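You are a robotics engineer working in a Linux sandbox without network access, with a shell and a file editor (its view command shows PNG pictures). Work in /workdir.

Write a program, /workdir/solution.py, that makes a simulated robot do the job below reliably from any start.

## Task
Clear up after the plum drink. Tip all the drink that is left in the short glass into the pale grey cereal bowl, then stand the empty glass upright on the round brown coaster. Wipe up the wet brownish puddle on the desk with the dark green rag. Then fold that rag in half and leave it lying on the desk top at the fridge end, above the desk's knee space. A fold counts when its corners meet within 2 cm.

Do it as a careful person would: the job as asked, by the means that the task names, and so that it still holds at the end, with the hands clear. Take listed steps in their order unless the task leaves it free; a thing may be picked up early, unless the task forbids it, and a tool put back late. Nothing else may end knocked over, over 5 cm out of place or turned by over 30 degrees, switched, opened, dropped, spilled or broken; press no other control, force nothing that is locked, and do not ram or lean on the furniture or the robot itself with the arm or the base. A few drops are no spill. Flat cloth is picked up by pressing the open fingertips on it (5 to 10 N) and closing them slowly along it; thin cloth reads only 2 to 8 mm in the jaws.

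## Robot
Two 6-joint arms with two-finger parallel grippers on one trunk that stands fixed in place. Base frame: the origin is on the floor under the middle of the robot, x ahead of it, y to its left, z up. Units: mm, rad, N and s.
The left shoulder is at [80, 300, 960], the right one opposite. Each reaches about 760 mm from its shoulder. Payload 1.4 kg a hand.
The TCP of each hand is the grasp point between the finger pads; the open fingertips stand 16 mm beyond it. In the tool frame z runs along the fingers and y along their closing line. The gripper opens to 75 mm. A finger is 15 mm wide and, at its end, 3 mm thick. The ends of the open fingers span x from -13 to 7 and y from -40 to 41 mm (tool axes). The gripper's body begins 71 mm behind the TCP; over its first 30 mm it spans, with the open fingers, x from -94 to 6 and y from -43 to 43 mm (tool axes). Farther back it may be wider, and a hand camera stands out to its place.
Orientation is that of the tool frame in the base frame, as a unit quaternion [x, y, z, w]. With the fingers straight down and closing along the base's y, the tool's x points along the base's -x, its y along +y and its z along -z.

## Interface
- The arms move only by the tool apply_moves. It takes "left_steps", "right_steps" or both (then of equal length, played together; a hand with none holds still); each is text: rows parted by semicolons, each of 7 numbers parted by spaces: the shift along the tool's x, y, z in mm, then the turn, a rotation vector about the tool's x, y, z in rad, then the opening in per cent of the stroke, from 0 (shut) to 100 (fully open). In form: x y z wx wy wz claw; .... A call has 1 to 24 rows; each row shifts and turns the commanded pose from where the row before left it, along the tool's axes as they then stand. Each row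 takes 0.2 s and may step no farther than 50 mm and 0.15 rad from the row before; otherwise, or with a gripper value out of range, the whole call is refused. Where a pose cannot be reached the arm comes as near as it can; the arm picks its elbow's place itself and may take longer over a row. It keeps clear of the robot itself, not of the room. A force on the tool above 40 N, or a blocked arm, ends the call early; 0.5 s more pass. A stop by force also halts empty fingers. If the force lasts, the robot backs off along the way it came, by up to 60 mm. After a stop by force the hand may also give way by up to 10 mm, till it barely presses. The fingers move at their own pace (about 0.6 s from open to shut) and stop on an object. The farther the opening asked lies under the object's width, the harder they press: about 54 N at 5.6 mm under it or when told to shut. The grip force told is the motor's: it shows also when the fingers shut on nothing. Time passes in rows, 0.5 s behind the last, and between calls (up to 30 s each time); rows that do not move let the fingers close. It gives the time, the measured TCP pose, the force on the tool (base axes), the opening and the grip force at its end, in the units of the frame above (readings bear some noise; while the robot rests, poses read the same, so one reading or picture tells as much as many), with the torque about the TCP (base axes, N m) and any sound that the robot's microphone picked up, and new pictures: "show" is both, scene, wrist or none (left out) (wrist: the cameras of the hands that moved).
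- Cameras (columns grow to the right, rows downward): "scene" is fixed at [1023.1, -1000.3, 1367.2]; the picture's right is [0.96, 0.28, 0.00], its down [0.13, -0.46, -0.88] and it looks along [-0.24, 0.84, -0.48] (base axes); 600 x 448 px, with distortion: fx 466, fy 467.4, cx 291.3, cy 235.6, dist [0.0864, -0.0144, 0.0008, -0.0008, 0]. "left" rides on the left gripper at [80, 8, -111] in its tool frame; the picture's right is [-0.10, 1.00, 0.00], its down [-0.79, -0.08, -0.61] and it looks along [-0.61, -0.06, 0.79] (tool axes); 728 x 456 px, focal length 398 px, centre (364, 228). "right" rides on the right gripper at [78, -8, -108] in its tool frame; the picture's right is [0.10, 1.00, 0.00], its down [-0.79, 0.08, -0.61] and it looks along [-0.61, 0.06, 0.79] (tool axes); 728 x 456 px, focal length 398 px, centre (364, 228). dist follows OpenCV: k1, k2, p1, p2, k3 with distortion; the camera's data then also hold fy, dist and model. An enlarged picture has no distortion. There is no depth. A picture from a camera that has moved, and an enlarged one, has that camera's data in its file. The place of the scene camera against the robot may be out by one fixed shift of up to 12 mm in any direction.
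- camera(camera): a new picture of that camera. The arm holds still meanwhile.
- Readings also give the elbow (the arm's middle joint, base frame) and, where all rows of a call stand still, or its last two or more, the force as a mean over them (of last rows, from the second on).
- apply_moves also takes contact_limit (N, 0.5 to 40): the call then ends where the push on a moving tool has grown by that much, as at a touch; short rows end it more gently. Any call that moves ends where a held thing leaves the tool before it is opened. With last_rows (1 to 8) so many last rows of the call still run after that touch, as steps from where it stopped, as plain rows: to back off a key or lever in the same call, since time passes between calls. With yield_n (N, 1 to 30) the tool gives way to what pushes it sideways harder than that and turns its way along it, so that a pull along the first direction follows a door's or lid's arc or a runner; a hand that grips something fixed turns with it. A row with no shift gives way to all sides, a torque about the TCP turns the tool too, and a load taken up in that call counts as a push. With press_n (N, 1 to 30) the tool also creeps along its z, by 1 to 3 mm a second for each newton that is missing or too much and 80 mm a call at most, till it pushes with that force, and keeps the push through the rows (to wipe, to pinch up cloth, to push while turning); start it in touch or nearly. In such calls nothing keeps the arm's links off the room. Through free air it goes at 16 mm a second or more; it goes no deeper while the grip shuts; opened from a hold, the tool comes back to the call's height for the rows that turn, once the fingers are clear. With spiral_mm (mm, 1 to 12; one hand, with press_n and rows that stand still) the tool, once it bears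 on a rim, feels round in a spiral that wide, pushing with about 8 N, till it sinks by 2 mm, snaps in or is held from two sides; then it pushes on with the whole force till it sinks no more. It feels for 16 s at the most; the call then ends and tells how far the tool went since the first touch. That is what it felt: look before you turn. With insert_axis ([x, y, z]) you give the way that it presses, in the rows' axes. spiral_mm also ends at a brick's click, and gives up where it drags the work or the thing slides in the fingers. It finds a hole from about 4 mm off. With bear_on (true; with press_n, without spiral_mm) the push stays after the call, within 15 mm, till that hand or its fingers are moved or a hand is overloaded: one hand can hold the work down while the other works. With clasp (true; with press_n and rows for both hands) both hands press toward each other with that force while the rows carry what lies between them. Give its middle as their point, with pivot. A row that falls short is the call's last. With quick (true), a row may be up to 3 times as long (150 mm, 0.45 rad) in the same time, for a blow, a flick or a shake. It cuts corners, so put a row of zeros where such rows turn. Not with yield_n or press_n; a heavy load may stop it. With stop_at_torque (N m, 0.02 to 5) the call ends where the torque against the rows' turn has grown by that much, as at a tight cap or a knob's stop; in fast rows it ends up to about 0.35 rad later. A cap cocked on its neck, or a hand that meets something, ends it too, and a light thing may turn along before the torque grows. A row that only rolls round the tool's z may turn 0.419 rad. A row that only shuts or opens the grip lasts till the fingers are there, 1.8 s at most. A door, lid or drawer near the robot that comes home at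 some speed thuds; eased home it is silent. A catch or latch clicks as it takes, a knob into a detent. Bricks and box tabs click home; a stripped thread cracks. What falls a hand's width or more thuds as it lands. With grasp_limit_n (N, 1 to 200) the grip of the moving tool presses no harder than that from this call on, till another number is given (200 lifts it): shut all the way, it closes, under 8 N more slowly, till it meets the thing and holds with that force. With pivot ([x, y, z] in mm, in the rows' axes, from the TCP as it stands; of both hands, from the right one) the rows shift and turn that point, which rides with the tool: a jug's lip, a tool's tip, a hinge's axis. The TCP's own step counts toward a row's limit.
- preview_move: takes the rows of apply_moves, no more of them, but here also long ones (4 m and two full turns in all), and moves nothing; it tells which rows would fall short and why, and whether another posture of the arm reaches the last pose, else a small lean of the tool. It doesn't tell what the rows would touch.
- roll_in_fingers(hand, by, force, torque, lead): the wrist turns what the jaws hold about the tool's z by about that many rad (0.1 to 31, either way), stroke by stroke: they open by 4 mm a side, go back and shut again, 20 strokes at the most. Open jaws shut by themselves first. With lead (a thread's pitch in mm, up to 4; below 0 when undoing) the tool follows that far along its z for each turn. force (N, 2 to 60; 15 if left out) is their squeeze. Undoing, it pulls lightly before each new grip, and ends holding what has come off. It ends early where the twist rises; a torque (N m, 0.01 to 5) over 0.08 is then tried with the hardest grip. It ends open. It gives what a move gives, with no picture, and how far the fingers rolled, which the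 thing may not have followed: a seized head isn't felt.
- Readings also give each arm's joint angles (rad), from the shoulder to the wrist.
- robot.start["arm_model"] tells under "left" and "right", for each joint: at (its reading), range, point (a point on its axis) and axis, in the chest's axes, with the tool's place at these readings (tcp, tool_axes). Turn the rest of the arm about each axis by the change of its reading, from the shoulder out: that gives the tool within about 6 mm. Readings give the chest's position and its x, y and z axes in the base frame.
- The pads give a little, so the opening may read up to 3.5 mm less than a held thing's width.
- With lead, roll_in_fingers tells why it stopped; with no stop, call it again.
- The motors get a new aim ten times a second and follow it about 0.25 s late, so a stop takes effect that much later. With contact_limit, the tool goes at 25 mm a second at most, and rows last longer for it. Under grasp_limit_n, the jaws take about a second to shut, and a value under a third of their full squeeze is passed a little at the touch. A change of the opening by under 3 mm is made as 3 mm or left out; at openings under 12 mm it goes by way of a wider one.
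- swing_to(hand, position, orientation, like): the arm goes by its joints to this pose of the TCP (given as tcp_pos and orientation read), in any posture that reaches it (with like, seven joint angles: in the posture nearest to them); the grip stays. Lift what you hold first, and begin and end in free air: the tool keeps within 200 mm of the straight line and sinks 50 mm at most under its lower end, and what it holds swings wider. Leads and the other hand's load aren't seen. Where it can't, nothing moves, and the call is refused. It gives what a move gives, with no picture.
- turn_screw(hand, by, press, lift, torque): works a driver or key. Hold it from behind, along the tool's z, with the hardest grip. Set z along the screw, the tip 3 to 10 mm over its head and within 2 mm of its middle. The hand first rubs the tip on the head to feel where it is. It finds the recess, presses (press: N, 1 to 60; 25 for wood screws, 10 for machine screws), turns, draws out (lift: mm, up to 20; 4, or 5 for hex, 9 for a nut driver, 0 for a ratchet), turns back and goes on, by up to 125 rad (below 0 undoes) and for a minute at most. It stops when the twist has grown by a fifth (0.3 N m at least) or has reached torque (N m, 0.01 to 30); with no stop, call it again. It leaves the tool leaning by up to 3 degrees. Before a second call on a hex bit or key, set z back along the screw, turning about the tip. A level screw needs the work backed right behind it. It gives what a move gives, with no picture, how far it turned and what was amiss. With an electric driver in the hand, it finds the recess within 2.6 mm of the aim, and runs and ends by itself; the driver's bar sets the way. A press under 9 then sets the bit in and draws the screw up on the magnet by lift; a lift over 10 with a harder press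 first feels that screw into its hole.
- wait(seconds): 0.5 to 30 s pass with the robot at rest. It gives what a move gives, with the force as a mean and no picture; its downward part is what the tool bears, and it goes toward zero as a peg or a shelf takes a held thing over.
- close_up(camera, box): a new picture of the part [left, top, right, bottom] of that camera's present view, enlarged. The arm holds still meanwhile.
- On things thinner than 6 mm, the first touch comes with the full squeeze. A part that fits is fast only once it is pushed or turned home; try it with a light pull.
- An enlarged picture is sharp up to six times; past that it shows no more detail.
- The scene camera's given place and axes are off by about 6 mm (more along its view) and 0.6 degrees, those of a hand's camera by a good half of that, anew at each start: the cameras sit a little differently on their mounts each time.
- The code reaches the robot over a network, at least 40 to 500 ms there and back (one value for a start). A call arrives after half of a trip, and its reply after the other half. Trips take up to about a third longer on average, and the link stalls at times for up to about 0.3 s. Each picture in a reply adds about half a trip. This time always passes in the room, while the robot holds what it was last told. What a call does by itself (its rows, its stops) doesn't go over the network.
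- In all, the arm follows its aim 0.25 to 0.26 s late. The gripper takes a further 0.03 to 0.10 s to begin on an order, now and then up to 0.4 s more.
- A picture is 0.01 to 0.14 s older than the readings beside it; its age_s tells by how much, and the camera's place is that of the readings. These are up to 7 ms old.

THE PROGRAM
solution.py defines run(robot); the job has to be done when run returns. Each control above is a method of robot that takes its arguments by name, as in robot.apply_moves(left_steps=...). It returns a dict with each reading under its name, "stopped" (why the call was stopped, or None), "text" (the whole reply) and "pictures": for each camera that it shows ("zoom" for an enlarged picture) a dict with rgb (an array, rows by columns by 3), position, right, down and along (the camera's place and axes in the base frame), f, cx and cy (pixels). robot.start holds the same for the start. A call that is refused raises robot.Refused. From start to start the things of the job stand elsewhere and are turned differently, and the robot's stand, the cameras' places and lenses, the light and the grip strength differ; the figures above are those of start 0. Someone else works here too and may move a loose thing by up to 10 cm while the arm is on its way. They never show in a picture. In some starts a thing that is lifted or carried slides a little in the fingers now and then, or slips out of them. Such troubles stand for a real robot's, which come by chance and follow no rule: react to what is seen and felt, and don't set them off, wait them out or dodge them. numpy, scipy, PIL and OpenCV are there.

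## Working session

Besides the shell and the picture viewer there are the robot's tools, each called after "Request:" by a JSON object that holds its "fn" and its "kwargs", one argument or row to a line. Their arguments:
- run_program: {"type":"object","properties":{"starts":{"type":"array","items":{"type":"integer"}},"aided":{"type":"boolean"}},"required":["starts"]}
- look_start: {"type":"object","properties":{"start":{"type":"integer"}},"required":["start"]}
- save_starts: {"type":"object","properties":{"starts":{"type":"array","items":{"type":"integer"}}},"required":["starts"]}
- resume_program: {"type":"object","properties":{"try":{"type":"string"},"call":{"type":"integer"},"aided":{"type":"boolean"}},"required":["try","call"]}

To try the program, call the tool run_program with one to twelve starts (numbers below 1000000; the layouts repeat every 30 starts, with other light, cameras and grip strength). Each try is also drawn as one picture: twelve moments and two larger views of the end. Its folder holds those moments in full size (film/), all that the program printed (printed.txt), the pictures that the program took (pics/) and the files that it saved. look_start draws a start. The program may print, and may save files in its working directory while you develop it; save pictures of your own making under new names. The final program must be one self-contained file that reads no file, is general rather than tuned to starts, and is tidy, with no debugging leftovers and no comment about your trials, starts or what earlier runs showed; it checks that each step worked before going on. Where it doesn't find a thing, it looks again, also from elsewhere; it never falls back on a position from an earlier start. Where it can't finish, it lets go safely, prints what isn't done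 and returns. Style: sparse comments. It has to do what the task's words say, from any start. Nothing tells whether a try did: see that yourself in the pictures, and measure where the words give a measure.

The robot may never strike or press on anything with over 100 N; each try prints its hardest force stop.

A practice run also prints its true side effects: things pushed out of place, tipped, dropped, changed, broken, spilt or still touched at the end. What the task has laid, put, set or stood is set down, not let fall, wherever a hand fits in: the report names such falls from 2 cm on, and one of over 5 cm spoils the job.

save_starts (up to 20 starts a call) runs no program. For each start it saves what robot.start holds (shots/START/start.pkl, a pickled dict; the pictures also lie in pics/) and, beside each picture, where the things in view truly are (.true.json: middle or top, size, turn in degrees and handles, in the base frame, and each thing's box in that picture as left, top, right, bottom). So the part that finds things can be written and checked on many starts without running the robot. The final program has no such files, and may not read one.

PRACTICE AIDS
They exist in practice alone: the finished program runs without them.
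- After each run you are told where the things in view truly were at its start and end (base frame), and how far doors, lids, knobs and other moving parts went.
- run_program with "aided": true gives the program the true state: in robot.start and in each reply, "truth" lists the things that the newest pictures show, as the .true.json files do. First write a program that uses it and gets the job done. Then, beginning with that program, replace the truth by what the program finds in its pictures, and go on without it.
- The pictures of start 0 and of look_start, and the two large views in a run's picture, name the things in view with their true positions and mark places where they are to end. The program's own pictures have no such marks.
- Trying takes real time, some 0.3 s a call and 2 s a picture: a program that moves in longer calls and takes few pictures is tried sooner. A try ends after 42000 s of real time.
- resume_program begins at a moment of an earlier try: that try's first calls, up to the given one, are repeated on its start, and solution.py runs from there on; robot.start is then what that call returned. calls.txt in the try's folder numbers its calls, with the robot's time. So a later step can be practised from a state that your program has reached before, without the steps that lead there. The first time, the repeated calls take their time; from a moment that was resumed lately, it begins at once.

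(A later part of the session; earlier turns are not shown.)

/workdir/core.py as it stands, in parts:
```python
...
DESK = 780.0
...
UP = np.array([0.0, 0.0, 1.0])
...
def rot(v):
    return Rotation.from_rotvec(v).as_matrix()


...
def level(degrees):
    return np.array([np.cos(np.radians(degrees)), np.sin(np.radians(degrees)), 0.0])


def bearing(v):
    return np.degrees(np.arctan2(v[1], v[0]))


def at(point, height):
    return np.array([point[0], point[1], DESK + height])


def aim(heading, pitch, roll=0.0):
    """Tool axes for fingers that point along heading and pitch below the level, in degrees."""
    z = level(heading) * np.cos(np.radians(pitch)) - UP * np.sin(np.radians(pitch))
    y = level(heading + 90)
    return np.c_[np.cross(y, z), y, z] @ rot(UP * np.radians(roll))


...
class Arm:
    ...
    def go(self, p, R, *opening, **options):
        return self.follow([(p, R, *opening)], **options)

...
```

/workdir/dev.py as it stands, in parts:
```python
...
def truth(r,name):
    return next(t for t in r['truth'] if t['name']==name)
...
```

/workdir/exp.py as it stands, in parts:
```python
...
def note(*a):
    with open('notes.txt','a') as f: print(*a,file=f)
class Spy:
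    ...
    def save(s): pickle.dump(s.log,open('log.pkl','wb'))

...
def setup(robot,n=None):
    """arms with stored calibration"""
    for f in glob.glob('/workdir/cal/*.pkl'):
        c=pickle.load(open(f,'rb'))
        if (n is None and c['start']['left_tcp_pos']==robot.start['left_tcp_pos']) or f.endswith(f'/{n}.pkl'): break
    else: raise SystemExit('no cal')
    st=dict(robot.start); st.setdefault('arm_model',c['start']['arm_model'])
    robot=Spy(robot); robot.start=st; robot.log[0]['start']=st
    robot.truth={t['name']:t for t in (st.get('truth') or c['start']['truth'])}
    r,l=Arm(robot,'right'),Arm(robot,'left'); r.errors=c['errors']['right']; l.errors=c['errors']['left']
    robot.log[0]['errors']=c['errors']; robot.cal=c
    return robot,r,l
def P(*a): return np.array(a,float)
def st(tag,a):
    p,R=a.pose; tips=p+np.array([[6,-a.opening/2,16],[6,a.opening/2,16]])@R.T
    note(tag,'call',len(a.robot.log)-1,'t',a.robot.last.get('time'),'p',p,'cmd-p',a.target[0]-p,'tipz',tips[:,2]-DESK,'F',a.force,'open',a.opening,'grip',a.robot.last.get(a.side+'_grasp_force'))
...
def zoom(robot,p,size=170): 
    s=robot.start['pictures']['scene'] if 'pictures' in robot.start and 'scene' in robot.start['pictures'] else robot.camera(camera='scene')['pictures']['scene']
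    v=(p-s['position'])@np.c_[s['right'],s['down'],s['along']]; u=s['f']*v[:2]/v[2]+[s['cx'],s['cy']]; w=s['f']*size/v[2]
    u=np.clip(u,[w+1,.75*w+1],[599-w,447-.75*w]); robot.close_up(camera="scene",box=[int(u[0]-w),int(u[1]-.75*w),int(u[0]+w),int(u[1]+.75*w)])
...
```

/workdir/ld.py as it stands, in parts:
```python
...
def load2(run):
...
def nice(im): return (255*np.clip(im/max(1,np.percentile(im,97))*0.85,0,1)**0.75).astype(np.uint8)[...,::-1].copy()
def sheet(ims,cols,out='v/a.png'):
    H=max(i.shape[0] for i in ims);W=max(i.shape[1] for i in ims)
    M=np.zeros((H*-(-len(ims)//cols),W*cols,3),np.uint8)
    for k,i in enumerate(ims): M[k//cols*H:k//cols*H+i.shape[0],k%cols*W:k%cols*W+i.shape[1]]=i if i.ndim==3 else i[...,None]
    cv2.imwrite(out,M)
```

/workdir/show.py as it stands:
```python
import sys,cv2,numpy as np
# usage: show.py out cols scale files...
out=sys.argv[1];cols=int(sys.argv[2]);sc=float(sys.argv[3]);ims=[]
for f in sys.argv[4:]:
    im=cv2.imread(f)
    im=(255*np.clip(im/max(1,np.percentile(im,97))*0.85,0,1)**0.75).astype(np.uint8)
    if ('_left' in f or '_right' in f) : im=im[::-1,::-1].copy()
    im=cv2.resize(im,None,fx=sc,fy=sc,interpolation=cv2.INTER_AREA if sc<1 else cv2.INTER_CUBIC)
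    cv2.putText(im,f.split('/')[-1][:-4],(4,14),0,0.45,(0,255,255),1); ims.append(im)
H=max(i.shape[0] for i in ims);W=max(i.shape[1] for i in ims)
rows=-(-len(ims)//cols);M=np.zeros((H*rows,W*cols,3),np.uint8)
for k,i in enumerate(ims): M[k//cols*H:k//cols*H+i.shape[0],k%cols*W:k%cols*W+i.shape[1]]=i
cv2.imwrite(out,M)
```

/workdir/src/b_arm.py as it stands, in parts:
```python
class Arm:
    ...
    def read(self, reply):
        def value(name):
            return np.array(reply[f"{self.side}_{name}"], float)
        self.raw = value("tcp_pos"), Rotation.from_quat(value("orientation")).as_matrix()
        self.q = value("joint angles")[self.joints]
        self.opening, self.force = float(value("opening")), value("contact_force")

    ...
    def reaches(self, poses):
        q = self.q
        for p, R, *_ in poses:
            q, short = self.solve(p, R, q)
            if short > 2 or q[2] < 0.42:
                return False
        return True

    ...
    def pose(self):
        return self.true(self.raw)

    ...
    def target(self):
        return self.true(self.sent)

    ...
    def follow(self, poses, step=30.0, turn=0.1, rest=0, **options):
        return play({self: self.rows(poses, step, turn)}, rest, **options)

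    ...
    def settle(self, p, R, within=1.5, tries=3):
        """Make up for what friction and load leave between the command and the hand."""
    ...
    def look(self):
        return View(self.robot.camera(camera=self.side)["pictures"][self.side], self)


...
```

Request:
{"fn": "run_program", "kwargs": {
  "starts": [1,38,25,16],
  "aided": true
}}

```text
start 1: the program ran to its end; ended at 88 s after 71 calls; force stops 0; side effects: spilled 17 ml or g; something was spilt; picture: runs/017_start1/film.png
truly, at the start (base frame, mm): short glass middle [720.0, -245.0, 816.0], turned -60.0 degrees; cereal bowl middle [753.0, -79.0, 814.0], turned 91.0 degrees; coaster middle [552.0, -328.0, 783.0], turned -77.0 degrees; green rag middle [553.0, 209.0, 787.0], its own corners [[446.0, 281.0, 783.0], [449.0, 266.0, 790.0], [626.0, 300.0, 790.0], [625.0, 303.0, 783.0]], 53% lying open; desk top fridge end top [790.0, -90.0, 780.0], turned -90.0 degrees; wide desk drawer middle [652.0, -76.0, 670.0], slid to 0.0 (shut 0.0, open 340.0)
truly, at the end (base frame, mm): short glass middle [561.0, -330.0, 822.0], turned -69.0 degrees; cereal bowl middle [780.0, -80.0, 814.0], turned 72.0 degrees; coaster middle [552.0, -328.0, 783.0], turned -77.0 degrees; green rag middle [553.0, 209.0, 787.0], its own corners [[446.0, 281.0, 783.0], [449.0, 266.0, 790.0], [626.0, 300.0, 790.0], [625.0, 303.0, 783.0]], 53% lying open; desk top fridge end top [790.0, -90.0, 780.0], turned -90.0 degrees; wide desk drawer middle [652.0, -76.0, 670.0], slid to 0.0 (shut 0.0, open 340.0)
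truly, parts that move: wide desk drawer slides from 0 (shut) to 340 (open) mm: 0 at the start, 0 to 0 on the way, 0 at the end; chair seat turns from 0 (shut) to 360 (open) degrees: 0 at the start, 0 to 0 on the way, 0 at the end; top desk drawer slides from 0 (shut) to 340 (open) mm: 0 at the start, 0 to 0 on the way, 0 at the end

start 38: the program ran to its end; ended at 78 s after 70 calls; force stops 0; side effects: spilled 9 ml or g; something was spilt; picture: runs/017_start38/film.png
truly, at the start (base frame, mm): short glass middle [806.0, -302.0, 816.0], turned 132.0 degrees; cereal bowl middle [800.0, -113.0, 814.0], turned 151.0 degrees; coaster middle [560.0, -284.0, 783.0], turned 13.0 degrees; green rag middle [553.0, 209.0, 787.0], its own corners [[446.0, 281.0, 783.0], [449.0, 266.0, 790.0], [626.0, 300.0, 790.0], [625.0, 303.0, 783.0]], 53% lying open; wide desk drawer middle [652.0, -76.0, 670.0], slid to 0.0 (shut 0.0, open 340.0)
truly, at the end (base frame, mm): short glass middle [571.0, -283.0, 822.0], turned 134.0 degrees; cereal bowl middle [811.0, -105.0, 814.0], turned 158.0 degrees; coaster middle [561.0, -284.0, 783.0], turned 13.0 degrees; green rag middle [553.0, 209.0, 787.0], its own corners [[446.0, 281.0, 783.0], [449.0, 266.0, 790.0], [626.0, 300.0, 790.0], [625.0, 303.0, 783.0]], 53% lying open; desk top fridge end top [790.0, -90.0, 780.0], turned -90.0 degrees; wide desk drawer middle [652.0, -76.0, 670.0], slid to 0.0 (shut 0.0, open 340.0)
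truly, parts that move: wide desk drawer slides from 0 (shut) to 340 (open) mm: 0 at the start, 0 to 0 on the way, 0 at the end; top desk drawer slides from 0 (shut) to 340 (open) mm: 0 at the start, 0 to 0 on the way, 0 at the end

start 25: the program ran to its end; ended at 99 s after 71 calls; force stops 0; side effects: spilled 5 ml or g; something was spilt; picture: runs/017_start25/film.png
truly, at the start (base frame, mm): short glass middle [788.0, -341.0, 816.0], turned -50.0 degrees; cereal bowl middle [682.0, -147.0, 814.0], turned -125.0 degrees; coaster middle [549.0, -369.0, 783.0], turned -68.0 degrees; green rag middle [553.0, 209.0, 787.0], its own corners [[446.0, 281.0, 783.0], [449.0, 266.0, 790.0], [626.0, 300.0, 790.0], [625.0, 303.0, 783.0]], 53% lying open; desk top fridge end top [790.0, -90.0, 780.0], turned -90.0 degrees; wide desk drawer middle [652.0, -76.0, 670.0], slid to 0.0 (shut 0.0, open 340.0)
truly, at the end (base frame, mm): short glass middle [559.0, -372.0, 822.0], turned -56.0 degrees; cereal bowl middle [678.0, -128.0, 814.0], turned -132.0 degrees; coaster middle [549.0, -369.0, 783.0], turned -68.0 degrees; green rag middle [553.0, 209.0, 787.0], its own corners [[446.0, 281.0, 783.0], [449.0, 266.0, 790.0], [626.0, 300.0, 790.0], [625.0, 303.0, 783.0]], 53% lying open; desk top fridge end top [790.0, -90.0, 780.0], turned -90.0 degrees; wide desk drawer middle [652.0, -76.0, 670.0], slid to 0.0 (shut 0.0, open 340.0)
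truly, parts that move: wide desk drawer slides from 0 (shut) to 340 (open) mm: 0 at the start, 0 to 0 on the way, 0 at the end; top desk drawer slides from 0 (shut) to 340 (open) mm: 0 at the start, 0 to 0 on the way, 0 at the end

start 16: the program crashed; ended at 0 s after 0 calls; force stops 0; side effects: none; picture: runs/017_start16/film.png
truly, at the start (base frame, mm): short glass middle [726.0, -208.0, 816.0], turned -177.0 degrees; cereal bowl middle [736.0, 3.0, 814.0], turned -106.0 degrees; coaster middle [510.0, -160.0, 783.0], turned 147.0 degrees; green rag middle [553.0, 259.0, 787.0], its own corners [[446.0, 331.0, 783.0], [449.0, 316.0, 790.0], [626.0, 350.0, 790.0], [625.0, 353.0, 783.0]], 53% lying open; desk top fridge end top [790.0, -40.0, 780.0], turned -90.0 degrees; wide desk drawer middle [652.0, -26.0, 670.0], slid to 0.0 (shut 0.0, open 340.0)
truly, at the end (base frame, mm): short glass middle [726.0, -208.0, 816.0], turned -177.0 degrees; cereal bowl middle [736.0, 3.0, 814.0], turned -106.0 degrees; coaster middle [510.0, -160.0, 783.0], turned 147.0 degrees; green rag middle [553.0, 259.0, 787.0], its own corners [[446.0, 331.0, 783.0], [449.0, 316.0, 790.0], [626.0, 350.0, 790.0], [625.0, 353.0, 783.0]], 53% lying open; desk top fridge end top [790.0, -40.0, 780.0], turned -90.0 degrees; wide desk drawer middle [652.0, -26.0, 670.0], slid to 0.0 (shut 0.0, open 340.0)
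truly, parts that move: wide desk drawer slides from 0 (shut) to 340 (open) mm: 0 at the start, 0 to 0 on the way, 0 at the end
Traceback (most recent call last):
  File "solution.py", line 5, in run
    try: main(robot,r,l)
         ~~~~^^^^^^^^^^^
  File "solution.py", line 13, in main
    top,H=variant([(110,115),(100,125),(114,105),(105,140)])
          ~~~~~~~^^^^^^^^^^^^^^^^^^^^^^^^^^^^^^^^^^^^^^^^^^^
  File "/workdir/exp.py", line 74, in variant
    f='/workdir/counter'; k=int(open(f).read()) if os.path.exists(f) else 0
                            ~~~^^^^^^^^^^^^^^^^
ValueError: invalid literal for int() with base 10: ''
```

```bash
cd /workdir; for n in 1 38 25; do echo == $n; cut -c1-175 runs/017_start$n/notes.txt ; done; python3 show.py v/a.png 6 0.48 runs/017_start1/pics/*zoom*.png runs/017_start38/pics/*zoom*.png runs/017_start25/pics/*zoom*.png
```

```text
== 1
VARIANT 2 (114, 105)
rim [ 722.2 -242.7  852. ] [ 720. -245.  780.]
plan 0 35 50
pre call 5 t 10.2 p [ 640.9 -251.5  829.2] cmd-p [-0.6 -0.1  0.8] tipz [35.1 35.2] F [-2.  -0.9  2.1] open 74.9 grip 0.1
mid call 8 t 13.4 p [ 683.6 -247.9  827.4] cmd-p [ 1.5 -0.1  2.5] tipz [33.3 33.5] F [-5.6  0.2  0.4] open 74.9 grip 0.2
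at call 10 t 16.0 p [ 718.7 -245.3  826.3] cmd-p [1.3 0.2 3.7] tipz [32.2 32.3] F [-6.1 -0.9  0.4] open 74.9 grip 0.1
  T at {'centre': [720.0, -245.0, 816.0], 'yaw': -60.0, 'tilt': 0, 'foot_top_z': [780.0, 852.0]}
shut call 13 t 18.6 p [ 718.8 -245.2  826.4] cmd-p [1.2 0.  3.6] tipz [32.3 32.5] F [-3.2  0.3  1. ] open 68.9 grip 54.6
  T shut {'centre': [720.0, -246.0, 816.0], 'yaw': -60.0, 'tilt': 0, 'foot_top_z': [780.0, 852.0]}
held [-21.7   0.2 -13.6]
lift call 17 t 23.0 p [ 662.9 -249.3  896.2] cmd-p [ 7.5 -0.8 33.8] tipz [101.3 101.6] F [ 6.4  0.2 -3.1] open 68.9 grip 55.2
  T lift {'centre': [663.0, -251.0, 885.0], 'yaw': -60.0, 'tilt': 4, 'foot_top_z': [845.0, 924.0]}
back 10 True
45 call 21 t 28.9 p [ 772.8 -134.2  901.2] cmd-p [ 3.5 11.  15.6] tipz [135.1  87.4] F [-3.3 -1.7  0. ] open 69.2 grip 54.9
pour2 call 24 t 32.8 p [ 775.9 -129.6  895.3] cmd-p [-0.3 10.4 18.5] tipz [138.2  79.1] F [ 7.8  1.1 -1.4] open 68.9 grip 55.2
  T 2 {'centre': [783.0, -136.0, 888.0], 'yaw': -4.0, 'tilt': 60, 'foot_top_z': [830.0, 946.0]}
pour3 call 28 t 37.0 p [ 771.  -120.   897.6] cmd-p [ 0.7  5.4 13.6] tipz [146.9  81.1] F [ 0.1 -1.2  1.5] open 68.9 grip 54.8
  T 3 {'centre': [778.0, -126.0, 893.0], 'yaw': 15.0, 'tilt': 73, 'foot_top_z': [839.0, 948.0]}
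pour4 call 32 t 41.2 p [ 765.7 -113.1  910.4] cmd-p [-0.2  3.4  7.6] tipz [165.1  96.4] F [1.6 1.1 1.7] open 68.9 grip 54.0
  T 4 {'centre': [773.0, -118.0, 909.0], 'yaw': 49.0, 'tilt': 89, 'foot_top_z': [863.0, 956.0]}
pour5 call 36 t 46.4 p [749.  -96.6 944.8] cmd-p [  4.1  -3.9 -20.6] tipz [203.  140.9] F [-8.3 -2.2  5.6] open 68.9 grip 54.2
  T 5 {'centre': [754.0, -97.0, 950.0], 'yaw': 104.0, 'tilt': 114, 'foot_top_z': [896.0, 1005.0]}
  T over {'centre': [542.0, -330.0, 861.0], 'yaw': -69.0, 'tilt': 4, 'foot_top_z': [822.0, 900.0]}
over call 48 t 62.9 p [ 542.7 -329.2  870.5] cmd-p [ 9.3  0.5 25.5] tipz [75.9 75.6] F [ 5.4 -0.3 -1.9] open 68.9 grip 54.1
near call 52 t 69.4 p [ 551.7 -328.5  849.2] cmd-p [0.2 0.4 1.8] tipz [55.1 55.2] F [-3.2  0.6 -1.2] open 68.9 grip 54.5
down5 call 54 t 71.4 p [ 553.3 -328.2  843.6] cmd-p [-1.3  0.2 -2.5] tipz [49.4 49.5] F [-2.  -0.3  1.3] open 68.9 grip 54.5
  T 5 {'centre': [554.0, -329.0, 835.0], 'yaw': -68.0, 'tilt': 0, 'foot_top_z': [799.0, 871.0]}
down0 call 56 t 73.1 p [ 554.4 -328.7  839.4] cmd-p [-2.4  0.8 -3.4] tipz [45.3 45.5] F [-0.7  0.3 -0.1] open 68.9 grip 54.1
  T 0 {'centre': [555.0, -329.0, 831.0], 'yaw': -68.0, 'tilt': 0, 'foot_top_z': [795.0, 867.0]}
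down-5 call 58 t 74.7 p [ 555.6 -328.4  836. ] cmd-p [-3.6  0.5 -4.9] tipz [41.9 42. ] F [-0.1  0.3  0. ] open 68.9 grip 54.5
  T -5 {'centre': [556.0, -329.0, 827.0], 'yaw': -68.0, 'tilt': 0, 'foot_top_z': [791.0, 864.0]}
down-10 call 60 t 76.4 p [ 555.6 -328.6  831.1] cmd-p [-3.6  0.7 -5. ] tipz [37.  37.1] F [ 0.4 -0.3  1.3] open 68.9 grip 54.6
  T -10 {'centre': [557.0, -329.0, 823.0], 'yaw': -68.0, 'tilt': 0, 'foot_top_z': [786.0, 859.0]}
down-15 call 62 t 78.0 p [ 559.  -328.8  831.2] cmd-p [ -7.1   1.  -10.2] tipz [37.3 37.5] F [-0.4  0.   1.3] open 68.9 grip 54.1
  T -15 {'centre': [560.0, -330.0, 823.0], 'yaw': -68.0, 'tilt': 1, 'foot_top_z': [786.0, 860.0]}
open call 65 t 79.9 p [ 566.2 -330.5  838.7] cmd-p [-7.2  1.7 -7.4] tipz [45.1 45.2] F [ 4.2  0.4 -1.7] open 74.9 grip 0.1
  T open {'centre': [561.0, -330.0, 822.0], 'yaw': -69.0, 'tilt': 0, 'foot_top_z': [786.0, 858.0]}
  T end {'centre': [561.0, -330.0, 822.0], 'yaw': -69.0, 'tilt': 0, 'foot_top_z': [786.0, 858.0]}
== 38
VARIANT 0 (110, 115)
  REACH 1 left h row 14 (row 14: the arm can't take that pose from this posture; short by 13.0 mm and 0.017 rad)
rim [ 812.4 -300.6  852. ] [ 806. -302.  780.]
plan 8 23 58
pre call 6 t 10.3 p [ 718.8 -301.4  837.8] cmd-p [-0.8 -0.4  0.3] tipz [45.9 46.1] F [-5.2 -0.7  1.3] open 74.9 grip 0.1
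mid call 9 t 13.2 p [ 765.1 -301.7  841.1] cmd-p [-2.1 -0.4 -3.1] tipz [49.4 49.6] F [-8.5 -0.5  1.3] open 74.9 grip 0.1
at call 11 t 15.6 p [ 801.8 -302.   840.2] cmd-p [-3.8 -0.1 -2.1] tipz [48.4 48.7] F [-7.7  0.2  1.3] open 74.9 grip 0.1
  T at {'centre': [806.0, -302.0, 816.0], 'yaw': 132.0, 'tilt': 0, 'foot_top_z': [780.0, 852.0]}
shut call 14 t 17.4 p [ 802.3 -302.1  840.1] cmd-p [-4.2 -0.3 -2. ] tipz [48.5 48.7] F [-4.9  0.6  0. ] open 67.4 grip 54.3
  T shut {'centre': [807.0, -301.0, 816.0], 'yaw': 132.0, 'tilt': 0, 'foot_top_z': [780.0, 852.0]}
held [-12.5   0.1  -0.9]
lift call 18 t 21.4 p [ 743.2 -302.   898.3] cmd-p [ 5.   2.  39.7] tipz [105.6 105.7] F [ 8.1  0.  -2.2] open 67.4 grip 54.2
  T lift {'centre': [746.0, -301.0, 872.0], 'yaw': 132.0, 'tilt': 6, 'foot_top_z': [832.0, 913.0]}
back 10 True
45 call 22 t 26.7 p [ 804.2 -174.6  907.4] cmd-p [ 1.3 13.7 13.7] tipz [142.7  95.8] F [-9.4 -2.8  1.9] open 67.4 grip 54.1
pour2 call 25 t 30.2 p [ 805.1 -165.6  903.1] cmd-p [-0.9  8.8 13.5] tipz [146.3  88.8] F [3.2 0.5 0.5] open 67.4 grip 53.5
  T 2 {'centre': [819.0, -178.0, 888.0], 'yaw': -179.0, 'tilt': 59, 'foot_top_z': [827.0, 949.0]}
pour3 call 29 t 34.0 p [ 801.6 -155.5  902.1] cmd-p [-0.7  4.3 20.3] tipz [151.1  86.9] F [ 1.4 -0.5  0.4] open 67.4 grip 53.8
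  T 3 {'centre': [817.0, -168.0, 891.0], 'yaw': -164.0, 'tilt': 72, 'foot_top_z': [833.0, 949.0]}
pour4 call 33 t 37.7 p [ 797.4 -147.4  909.9] cmd-p [-1.3  2.3 17.3] tipz [163.7  96.4] F [-8.8 -2.7  1.9] open 67.4 grip 53.7
  T 4 {'centre': [813.0, -160.0, 905.0], 'yaw': -147.0, 'tilt': 88, 'foot_top_z': [854.0, 956.0]}
pour5 call 37 t 42.0 p [ 791.  -133.5  937.7] cmd-p [-2.4 -3.2 -7.4] tipz [194.5 131.1] F [-8.1 -2.7  4.8] open 67.4 grip 53.4
  T 5 {'centre': [805.0, -142.0, 942.0], 'yaw': -122.0, 'tilt': 109, 'foot_top_z': [884.0, 1000.0]}
  T over {'centre': [551.0, -283.0, 858.0], 'yaw': 134.0, 'tilt': 5, 'foot_top_z': [818.0, 899.0]}
over call 49 t 57.0 p [ 546.8 -283.7  881.1] cmd-p [ 5.3  0.6 23. ] tipz [88.2 88.8] F [ 3.9  0.  -3.3] open 67.4 grip 53.0
near call 51 t 61.0 p [ 553.3 -284.6  858.9] cmd-p [-1.3  0.4  0.2] tipz [67.1 67.2] F [-0.6  0.5  0.6] open 67.4 grip 53.4
down5 call 53 t 62.9 p [ 553.2 -284.1  847.8] cmd-p [-1.2 -0.2  1.2] tipz [56.  56.1] F [-0.5  0.9  0.9] open 67.4 grip 53.2
  T 5 {'centre': [560.0, -283.0, 826.0], 'yaw': 134.0, 'tilt': 1, 'foot_top_z': [789.0, 862.0]}
down0 call 55 t 64.5 p [ 554.1 -284.4  844.6] cmd-p [-2.1  0.1 -0.5] tipz [52.8 52.9] F [-0.3  0.3  1.4] open 67.4 grip 53.4
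  T 0 {'centre': [561.0, -283.0, 822.0], 'yaw': 134.0, 'tilt': 1, 'foot_top_z': [786.0, 859.0]}
down-5 call 57 t 66.2 p [ 556.  -284.9  844.1] cmd-p [-4.1  0.3 -5.1] tipz [52.6 52.6] F [-1.2  1.5  3. ] open 67.4 grip 52.6
  T -5 {'centre': [563.0, -283.0, 822.0], 'yaw': 134.0, 'tilt': 0, 'foot_top_z': [786.0, 858.0]}
down-10 call 59 t 67.8 p [ 558.3 -283.6  844.4] cmd-p [ -6.3  -1.3 -10.4] tipz [53.1 53.2] F [-2.3 -0.5  3.2] open 67.4 grip 53.1
  T -10 {'centre': [566.0, -283.0, 823.0], 'yaw': 134.0, 'tilt': 1, 'foot_top_z': [786.0, 860.0]}
down-15 call 61 t 69.5 p [ 561.  -284.3  844.3] cmd-p [ -9.   -0.9 -15.3] tipz [53.3 53.3] F [-1.6  0.4  2. ] open 67.4 grip 53.3
  T -15 {'centre': [569.0, -283.0, 823.0], 'yaw': 134.0, 'tilt': 2, 'foot_top_z': [785.0, 861.0]}
open call 64 t 70.9 p [ 566.2 -285.1  854. ] cmd-p [-5.2  0.1 -9.7] tipz [63.4 63.5] F [-2.2  0.4 -0.8] open 74.9 grip 0.0
  T open {'centre': [571.0, -283.0, 822.0], 'yaw': 134.0, 'tilt': 0, 'foot_top_z': [786.0, 858.0]}
  T end {'centre': [571.0, -283.0, 822.0], 'yaw': 134.0, 'tilt': 0, 'foot_top_z': [786.0, 858.0]}
== 25
VARIANT 1 (100, 125)
rim [ 792.2 -341.8  852. ] [ 788. -341.  780.]
plan 4 24 57
pre call 5 t 11.2 p [ 704.1 -336.   836.6] cmd-p [ 0.  -0.3  0.4] tipz [44.6 44.5] F [-1.6 -0.2  1.1] open 75.0 grip 0.1
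mid call 8 t 15.1 p [ 747.2 -338.3  835.5] cmd-p [ 1.8 -0.6  1.5] tipz [43.6 43.6] F [-7.3  0.8  1.8] open 75.0 grip 0.1
at call 10 t 18.1 p [ 784.5 -340.3  839.7] cmd-p [-0.5 -0.5 -2.6] tipz [47.8 47.7] F [2.4 0.2 0.5] open 75.0 grip 0.1
  T at {'centre': [788.0, -341.0, 816.0], 'yaw': -50.0, 'tilt': 0, 'foot_top_z': [780.0, 852.0]}
shut call 13 t 21.3 p [ 784.5 -340.2  839.1] cmd-p [-0.5 -0.6 -2. ] tipz [47.1 47.2] F [0.4 0.4 1.6] open 67.6 grip 57.9
  T shut {'centre': [788.0, -341.0, 816.0], 'yaw': -50.0, 'tilt': 0, 'foot_top_z': [780.0, 852.0]}
held [-13.3  -0.6  -1.9]
lift call 17 t 26.4 p [ 725.3 -337.4  897.1] cmd-p [ 8.2 -0.5 39.8] tipz [104.  104.2] F [ 7.3 -0.9 -2.4] open 67.6 grip 57.6
  T lift {'centre': [727.0, -338.0, 872.0], 'yaw': -50.0, 'tilt': 5, 'foot_top_z': [832.0, 913.0]}
back 0 True
45 call 21 t 33.1 p [ 694.4 -198.5  902.1] cmd-p [ 7.   6.7 19.3] tipz [136.5  90.3] F [-4.1 -1.8  0.5] open 67.6 grip 58.0
pour2 call 24 t 37.5 p [ 694.4 -189.7  899.5] cmd-p [ 5.6  2.1 26.4] tipz [141.4  84.7] F [ 0.8 -0.5 -0.3] open 67.6 grip 57.9
  T 2 {'centre': [708.0, -203.0, 887.0], 'yaw': 3.0, 'tilt': 57, 'foot_top_z': [825.0, 948.0]}
pour3 call 28 t 42.5 p [ 693.3 -184.   906.7] cmd-p [ 3.3  1.8 26.1] tipz [155.4  91.1] F [ 0.1 -0.3  0.6] open 67.6 grip 57.6
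  T 3 {'centre': [709.0, -198.0, 899.0], 'yaw': 18.0, 'tilt': 72, 'foot_top_z': [841.0, 958.0]}
pour4 call 32 t 47.4 p [ 690.3 -177.2  914.3] cmd-p [ 1.3  1.1 23.5] tipz [167.8 100.6] F [-0.5 -0.7  1.1] open 67.4 grip 57.1
  T 4 {'centre': [707.0, -191.0, 913.0], 'yaw': 35.0, 'tilt': 88, 'foot_top_z': [862.0, 964.0]}
pour5 call 36 t 51.7 p [ 686.5 -173.1  921. ] cmd-p [ 1.3  1.6 19. ] tipz [176.4 109.6] F [-3.5 -1.1  2.5] open 67.4 grip 57.5
  T 5 {'centre': [702.0, -188.0, 924.0], 'yaw': 46.0, 'tilt': 97, 'foot_top_z': [870.0, 978.0]}
  T over {'centre': [539.0, -368.0, 857.0], 'yaw': -56.0, 'tilt': 4, 'foot_top_z': [817.0, 896.0]}
over call 48 t 68.4 p [ 535.7 -367.1  878.1] cmd-p [ 9.1 -1.4 24.8] tipz [85.2 85.3] F [ 1.9 -0.2 -3.4] open 67.4 grip 57.1
near call 52 t 76.4 p [ 543.6 -368.1  856. ] cmd-p [ 1.4 -0.3  2.1] tipz [64.  63.9] F [ 0.4 -0.9 -0.1] open 67.4 grip 56.7
down5 call 54 t 78.8 p [ 544.3 -368.3  848.3] cmd-p [ 0.7 -0.1 -0.2] tipz [56.3 56.1] F [-0.7 -0.4  0.8] open 67.4 grip 57.0
  T 5 {'centre': [549.0, -370.0, 827.0], 'yaw': -55.0, 'tilt': 0, 'foot_top_z': [791.0, 864.0]}
down0 call 56 t 81.0 p [ 545.1 -368.6  843.8] cmd-p [-0.   0.2 -0.8] tipz [51.8 51.7] F [-0.7 -0.3  0.6] open 67.4 grip 57.1
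  T 0 {'centre': [550.0, -371.0, 823.0], 'yaw': -55.0, 'tilt': 0, 'foot_top_z': [786.0, 859.0]}
down-5 call 58 t 83.2 p [ 547.2 -368.6  842.7] cmd-p [-2.   0.2 -4.7] tipz [50.9 50.8] F [-1.8  0.2  2.2] open 67.4 grip 56.5
  T -5 {'centre': [552.0, -371.0, 822.0], 'yaw': -55.0, 'tilt': 0, 'foot_top_z': [786.0, 859.0]}
down-10 call 60 t 85.5 p [ 549.8 -369.8  843. ] cmd-p [ -4.6   1.4 -10. ] tipz [51.4 51.3] F [-2.2  0.5  2.4] open 67.4 grip 57.5
  T -10 {'centre': [555.0, -371.0, 823.0], 'yaw': -55.0, 'tilt': 2, 'foot_top_z': [785.0, 860.0]}
down-15 call 62 t 87.7 p [ 552.1 -370.1  843. ] cmd-p [ -6.9   1.7 -15. ] tipz [51.6 51.5] F [-2.7  0.4  2.6] open 67.4 grip 57.1
  T -15 {'centre': [558.0, -372.0, 823.0], 'yaw': -56.0, 'tilt': 2, 'foot_top_z': [785.0, 861.0]}
open call 65 t 90.1 p [ 556.1 -371.1  848.9] cmd-p [-4.   1.1 -5.9] tipz [57.9 57.8] F [-2.3 -0.8 -1.5] open 75.0 grip 0.1
  T open {'centre': [559.0, -372.0, 822.0], 'yaw': -56.0, 'tilt': 0, 'foot_top_z': [786.0, 858.0]}
  T end {'centre': [559.0, -372.0, 822.0], 'yaw': -56.0, 'tilt': 0, 'foot_top_z': [786.0, 858.0]}
```

View /workdir/v/a.png

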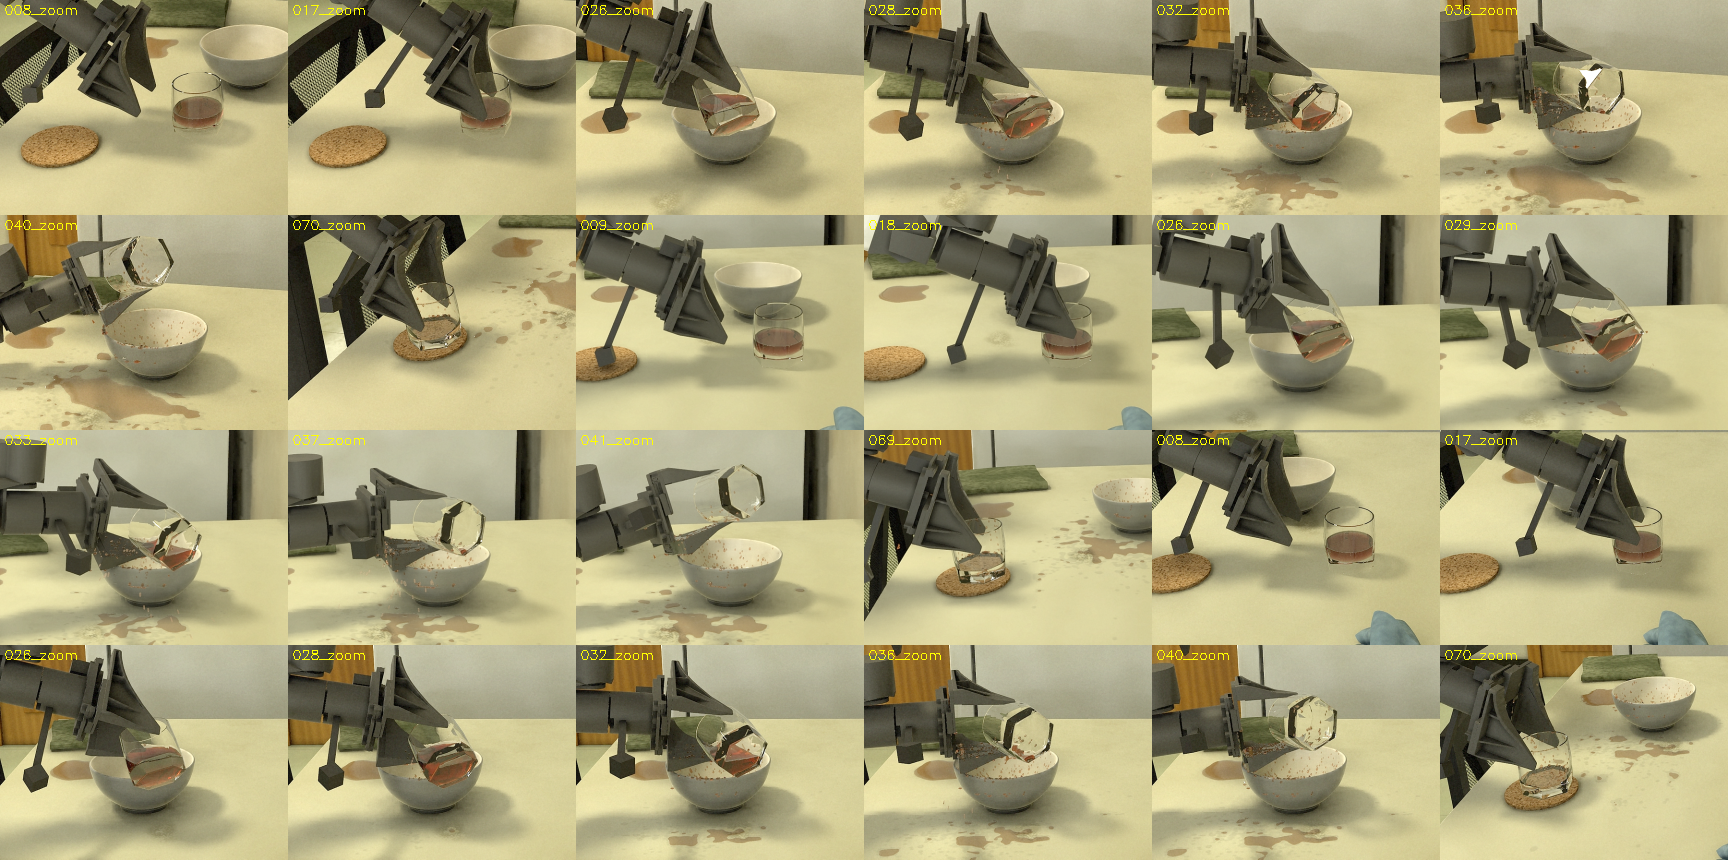

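```bash
cd /workdir; ls runs/017_start1/pics | grep png | tr '\n' ' '; python3 - <<'E'
from ld import *
import glob
ims=[]
for n in(1,25):
    fs=sorted(glob.glob(f'runs/017_start{n}/pics/*.png'))
    z=[f for f in fs if 'zoom' in f][3:6]
    for f in z:
        im=cv2.imread(f); h,w=im.shape[:2]; im=im[int(.15*h):int(.95*h),int(.1*w):int(.9*w)]; ims.append(cv2.resize(nice(im[...,::-1].astype(np.float32)),(560,420)))
arms,V,log=load2('runs/017_start1')
for v in V:
    if v.call in(22,27,31,42): ims.append(cv2.resize(nice(v.rgb)[::-1,::-1],(560,351)))
print([(v.call,v.arm.side) for v in V])
sheet(ims[:9],3)
E
```

```text
000_left.png 000_right.png 000_scene.png 002_right.png 007_right.png 008_zoom.png 011_right.png 013_right.png 014_scene.png 016_right.png 017_zoom.png 018_scene.png 020_right.png 021_scene.png 022_left.png 025_left.png 026_zoom.png 028_zoom.png 029_scene.png 030_right.png 032_zoom.png 033_scene.png 034_right.png 036_zoom.png 037_scene.png 038_right.png 040_zoom.png 041_scene.png 042_right.png 044_left.png 045_right.png 051_left.png 052_right.png 053_scene.png 059_right.png 061_scene.png 063_scene.png 065_scene.png 067_scene.png 069_scene.png 070_zoom.png 072_scene.png 076_right.png 077_left.png 078_scene.png [(2, 'right'), (6, 'right'), (9, 'right'), (11, 'right'), (14, 'right'), (18, 'right'), (20, 'left'), (22, 'left'), (27, 'right'), (31, 'right'), (35, 'right'), (39, 'right'), (41, 'left'), (42, 'right'), (46, 'left'), (47, 'right'), (53, 'right'), (69, 'right'), (70, 'left')]
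```

View /workdir/v/a.png

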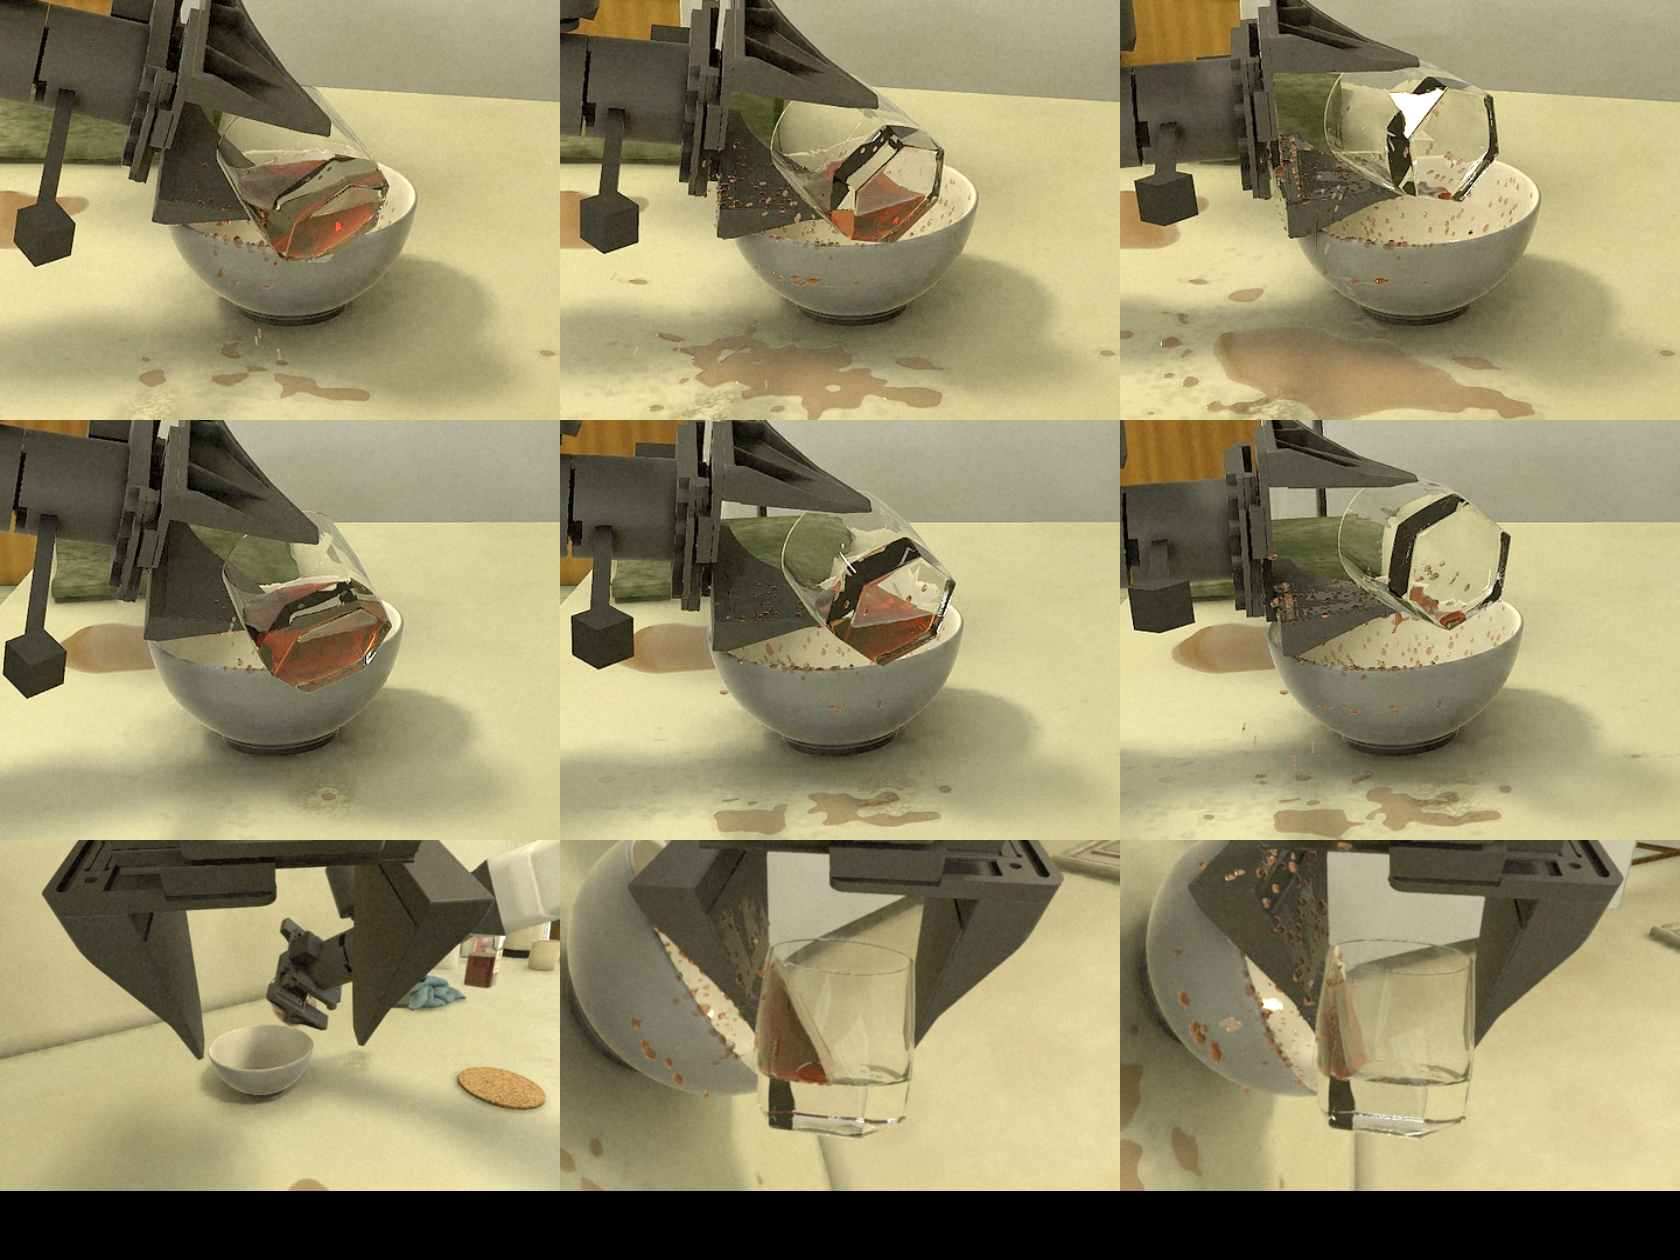

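```bash
cd /workdir; cat > solution.py <<'E'
import sys; sys.path.insert(0,'/workdir')
from exp import *
def run(robot):
    robot,r,l=setup(robot)
    try: main(robot,r,l)
    finally: robot.save()
def tr(robot,tag):
    robot.camera(camera='scene'); note('  T',tag,{k:v for k,v in robot.truth['short glass'].items() if k not in('name','box','size')},robot.truth['cereal bowl']['centre'])
def main(robot,r,l):
    # turn per row, beta, lip past centre, height
    turn,be0,past,H={1:(.149,60,5,140),5:(.08,60,5,140),9:(.149,60,-15,140),10:(.28,60,-10,140),13:(.149,80,5,140),16:(.08,70,15,140),25:(.04,60,15,140),38:(.149,70,5,140)}[robot.n]
    G,B,C=(at(robot.truth[k]['centre'],0) for k in('short glass','cereal bowl','coaster'))
    S=P(60,-300,DESK); h=bearing(G-S)
    r.go(P(430,-320,980),aim(0,65))
    for s,p,z in [(8,28,50),(8,26,54),(8,24,56),(10,22,58),(12,21,59),(15,20,60)]:
        if r.reaches([(at(G-s*level(h),z),aim(h,p))]): break
    R=aim(h,p); grasp=at(G-s*level(h),z); pre=grasp-70*level(h)
    r.follow([(pre+80*UP,R,75),(pre+12*UP,R)],rest=2); r.settle(pre,R)
    r.go(grasp,R,step=10,rest=2); st('at',r)
    r.follow([(*r.target,0)],rest=1); st('shut',r)
    mouth=r.pose[1].T@(at(G,72)-r.pose[0]); p=np.degrees(np.arcsin(-r.pose[1][2,2])); note('plan',s,p,z,mouth)
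    hb=bearing(B-S)
    def pour(t,be,back):
        Q=rot(np.radians(t)*np.cross(UP,level(be))); Z=rot(UP*np.radians(hb-bearing((Q@aim(0,p))[:,2]))); R=Z@Q@aim(0,p)
        lip=B+past*(Z@level(be))-back*level(hb)
        return at(lip-R@mouth-Z@Q@(33*level(be))*min(1,t/50),H+max(0,40-t)),R
    for be,back in [(b,k) for b in range(be0,96,5) for k in(0,10,20)]+[(95,30)]:
        if r.reaches([pour(t,be,back) for t in(40,55,70,85,100,110)]): break
    top=max(t for t in range(100,126,2) if t==100 or r.reaches([pour(x,be,back) for x in(40,70,100,t)]))
    note('be',be,'back',back,'top',top)
    r.follow([(grasp+30*UP-10*level(h),R),(at(grasp-60*level(h),180),R),(pour(0,be,back+30)[0],aim(hb,p)),pour(20,be,back+15),pour(40,be,back)],step=15,turn=.07,rest=2); st('40',r)
    r.settle(*pour(40,be,back),within=3); st('40s',r); tr(robot,40); zoom(robot,at(B,70),160)
    off=r.target[0]-r.pose[0]
    way=[(pour(t,be,back)[0]+off*(1-(t-40)/150),pour(t,be,back)[1]) for t in np.arange(40,top+1,np.degrees(turn)*.88)[1:]]+[pour(top,be,back)]
    r.follow(way,step=40,turn=max(turn,.149),rest=5,quick=turn>.15); st('top',r); tr(robot,top); zoom(robot,at(B,70),160); r.look()
    robot.wait(seconds=2)
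    r.follow([(pour(t,be,back)[0]+UP*30*(top-t)/top,pour(t,be,back)[1]) for t in(90,65,40,20)],step=20,turn=.14,rest=3); st('back',r); tr(robot,'end'); zoom(robot,at(B,70),160); r.look()
E
python3 - <<'E'
s=open('exp.py').read()
s=s.replace("robot.cal=c","robot.cal=c; robot.n=int(f.split('/')[-1][:-4])")
open('exp.py','w').write(s)
E
```

```text
(no output)
```

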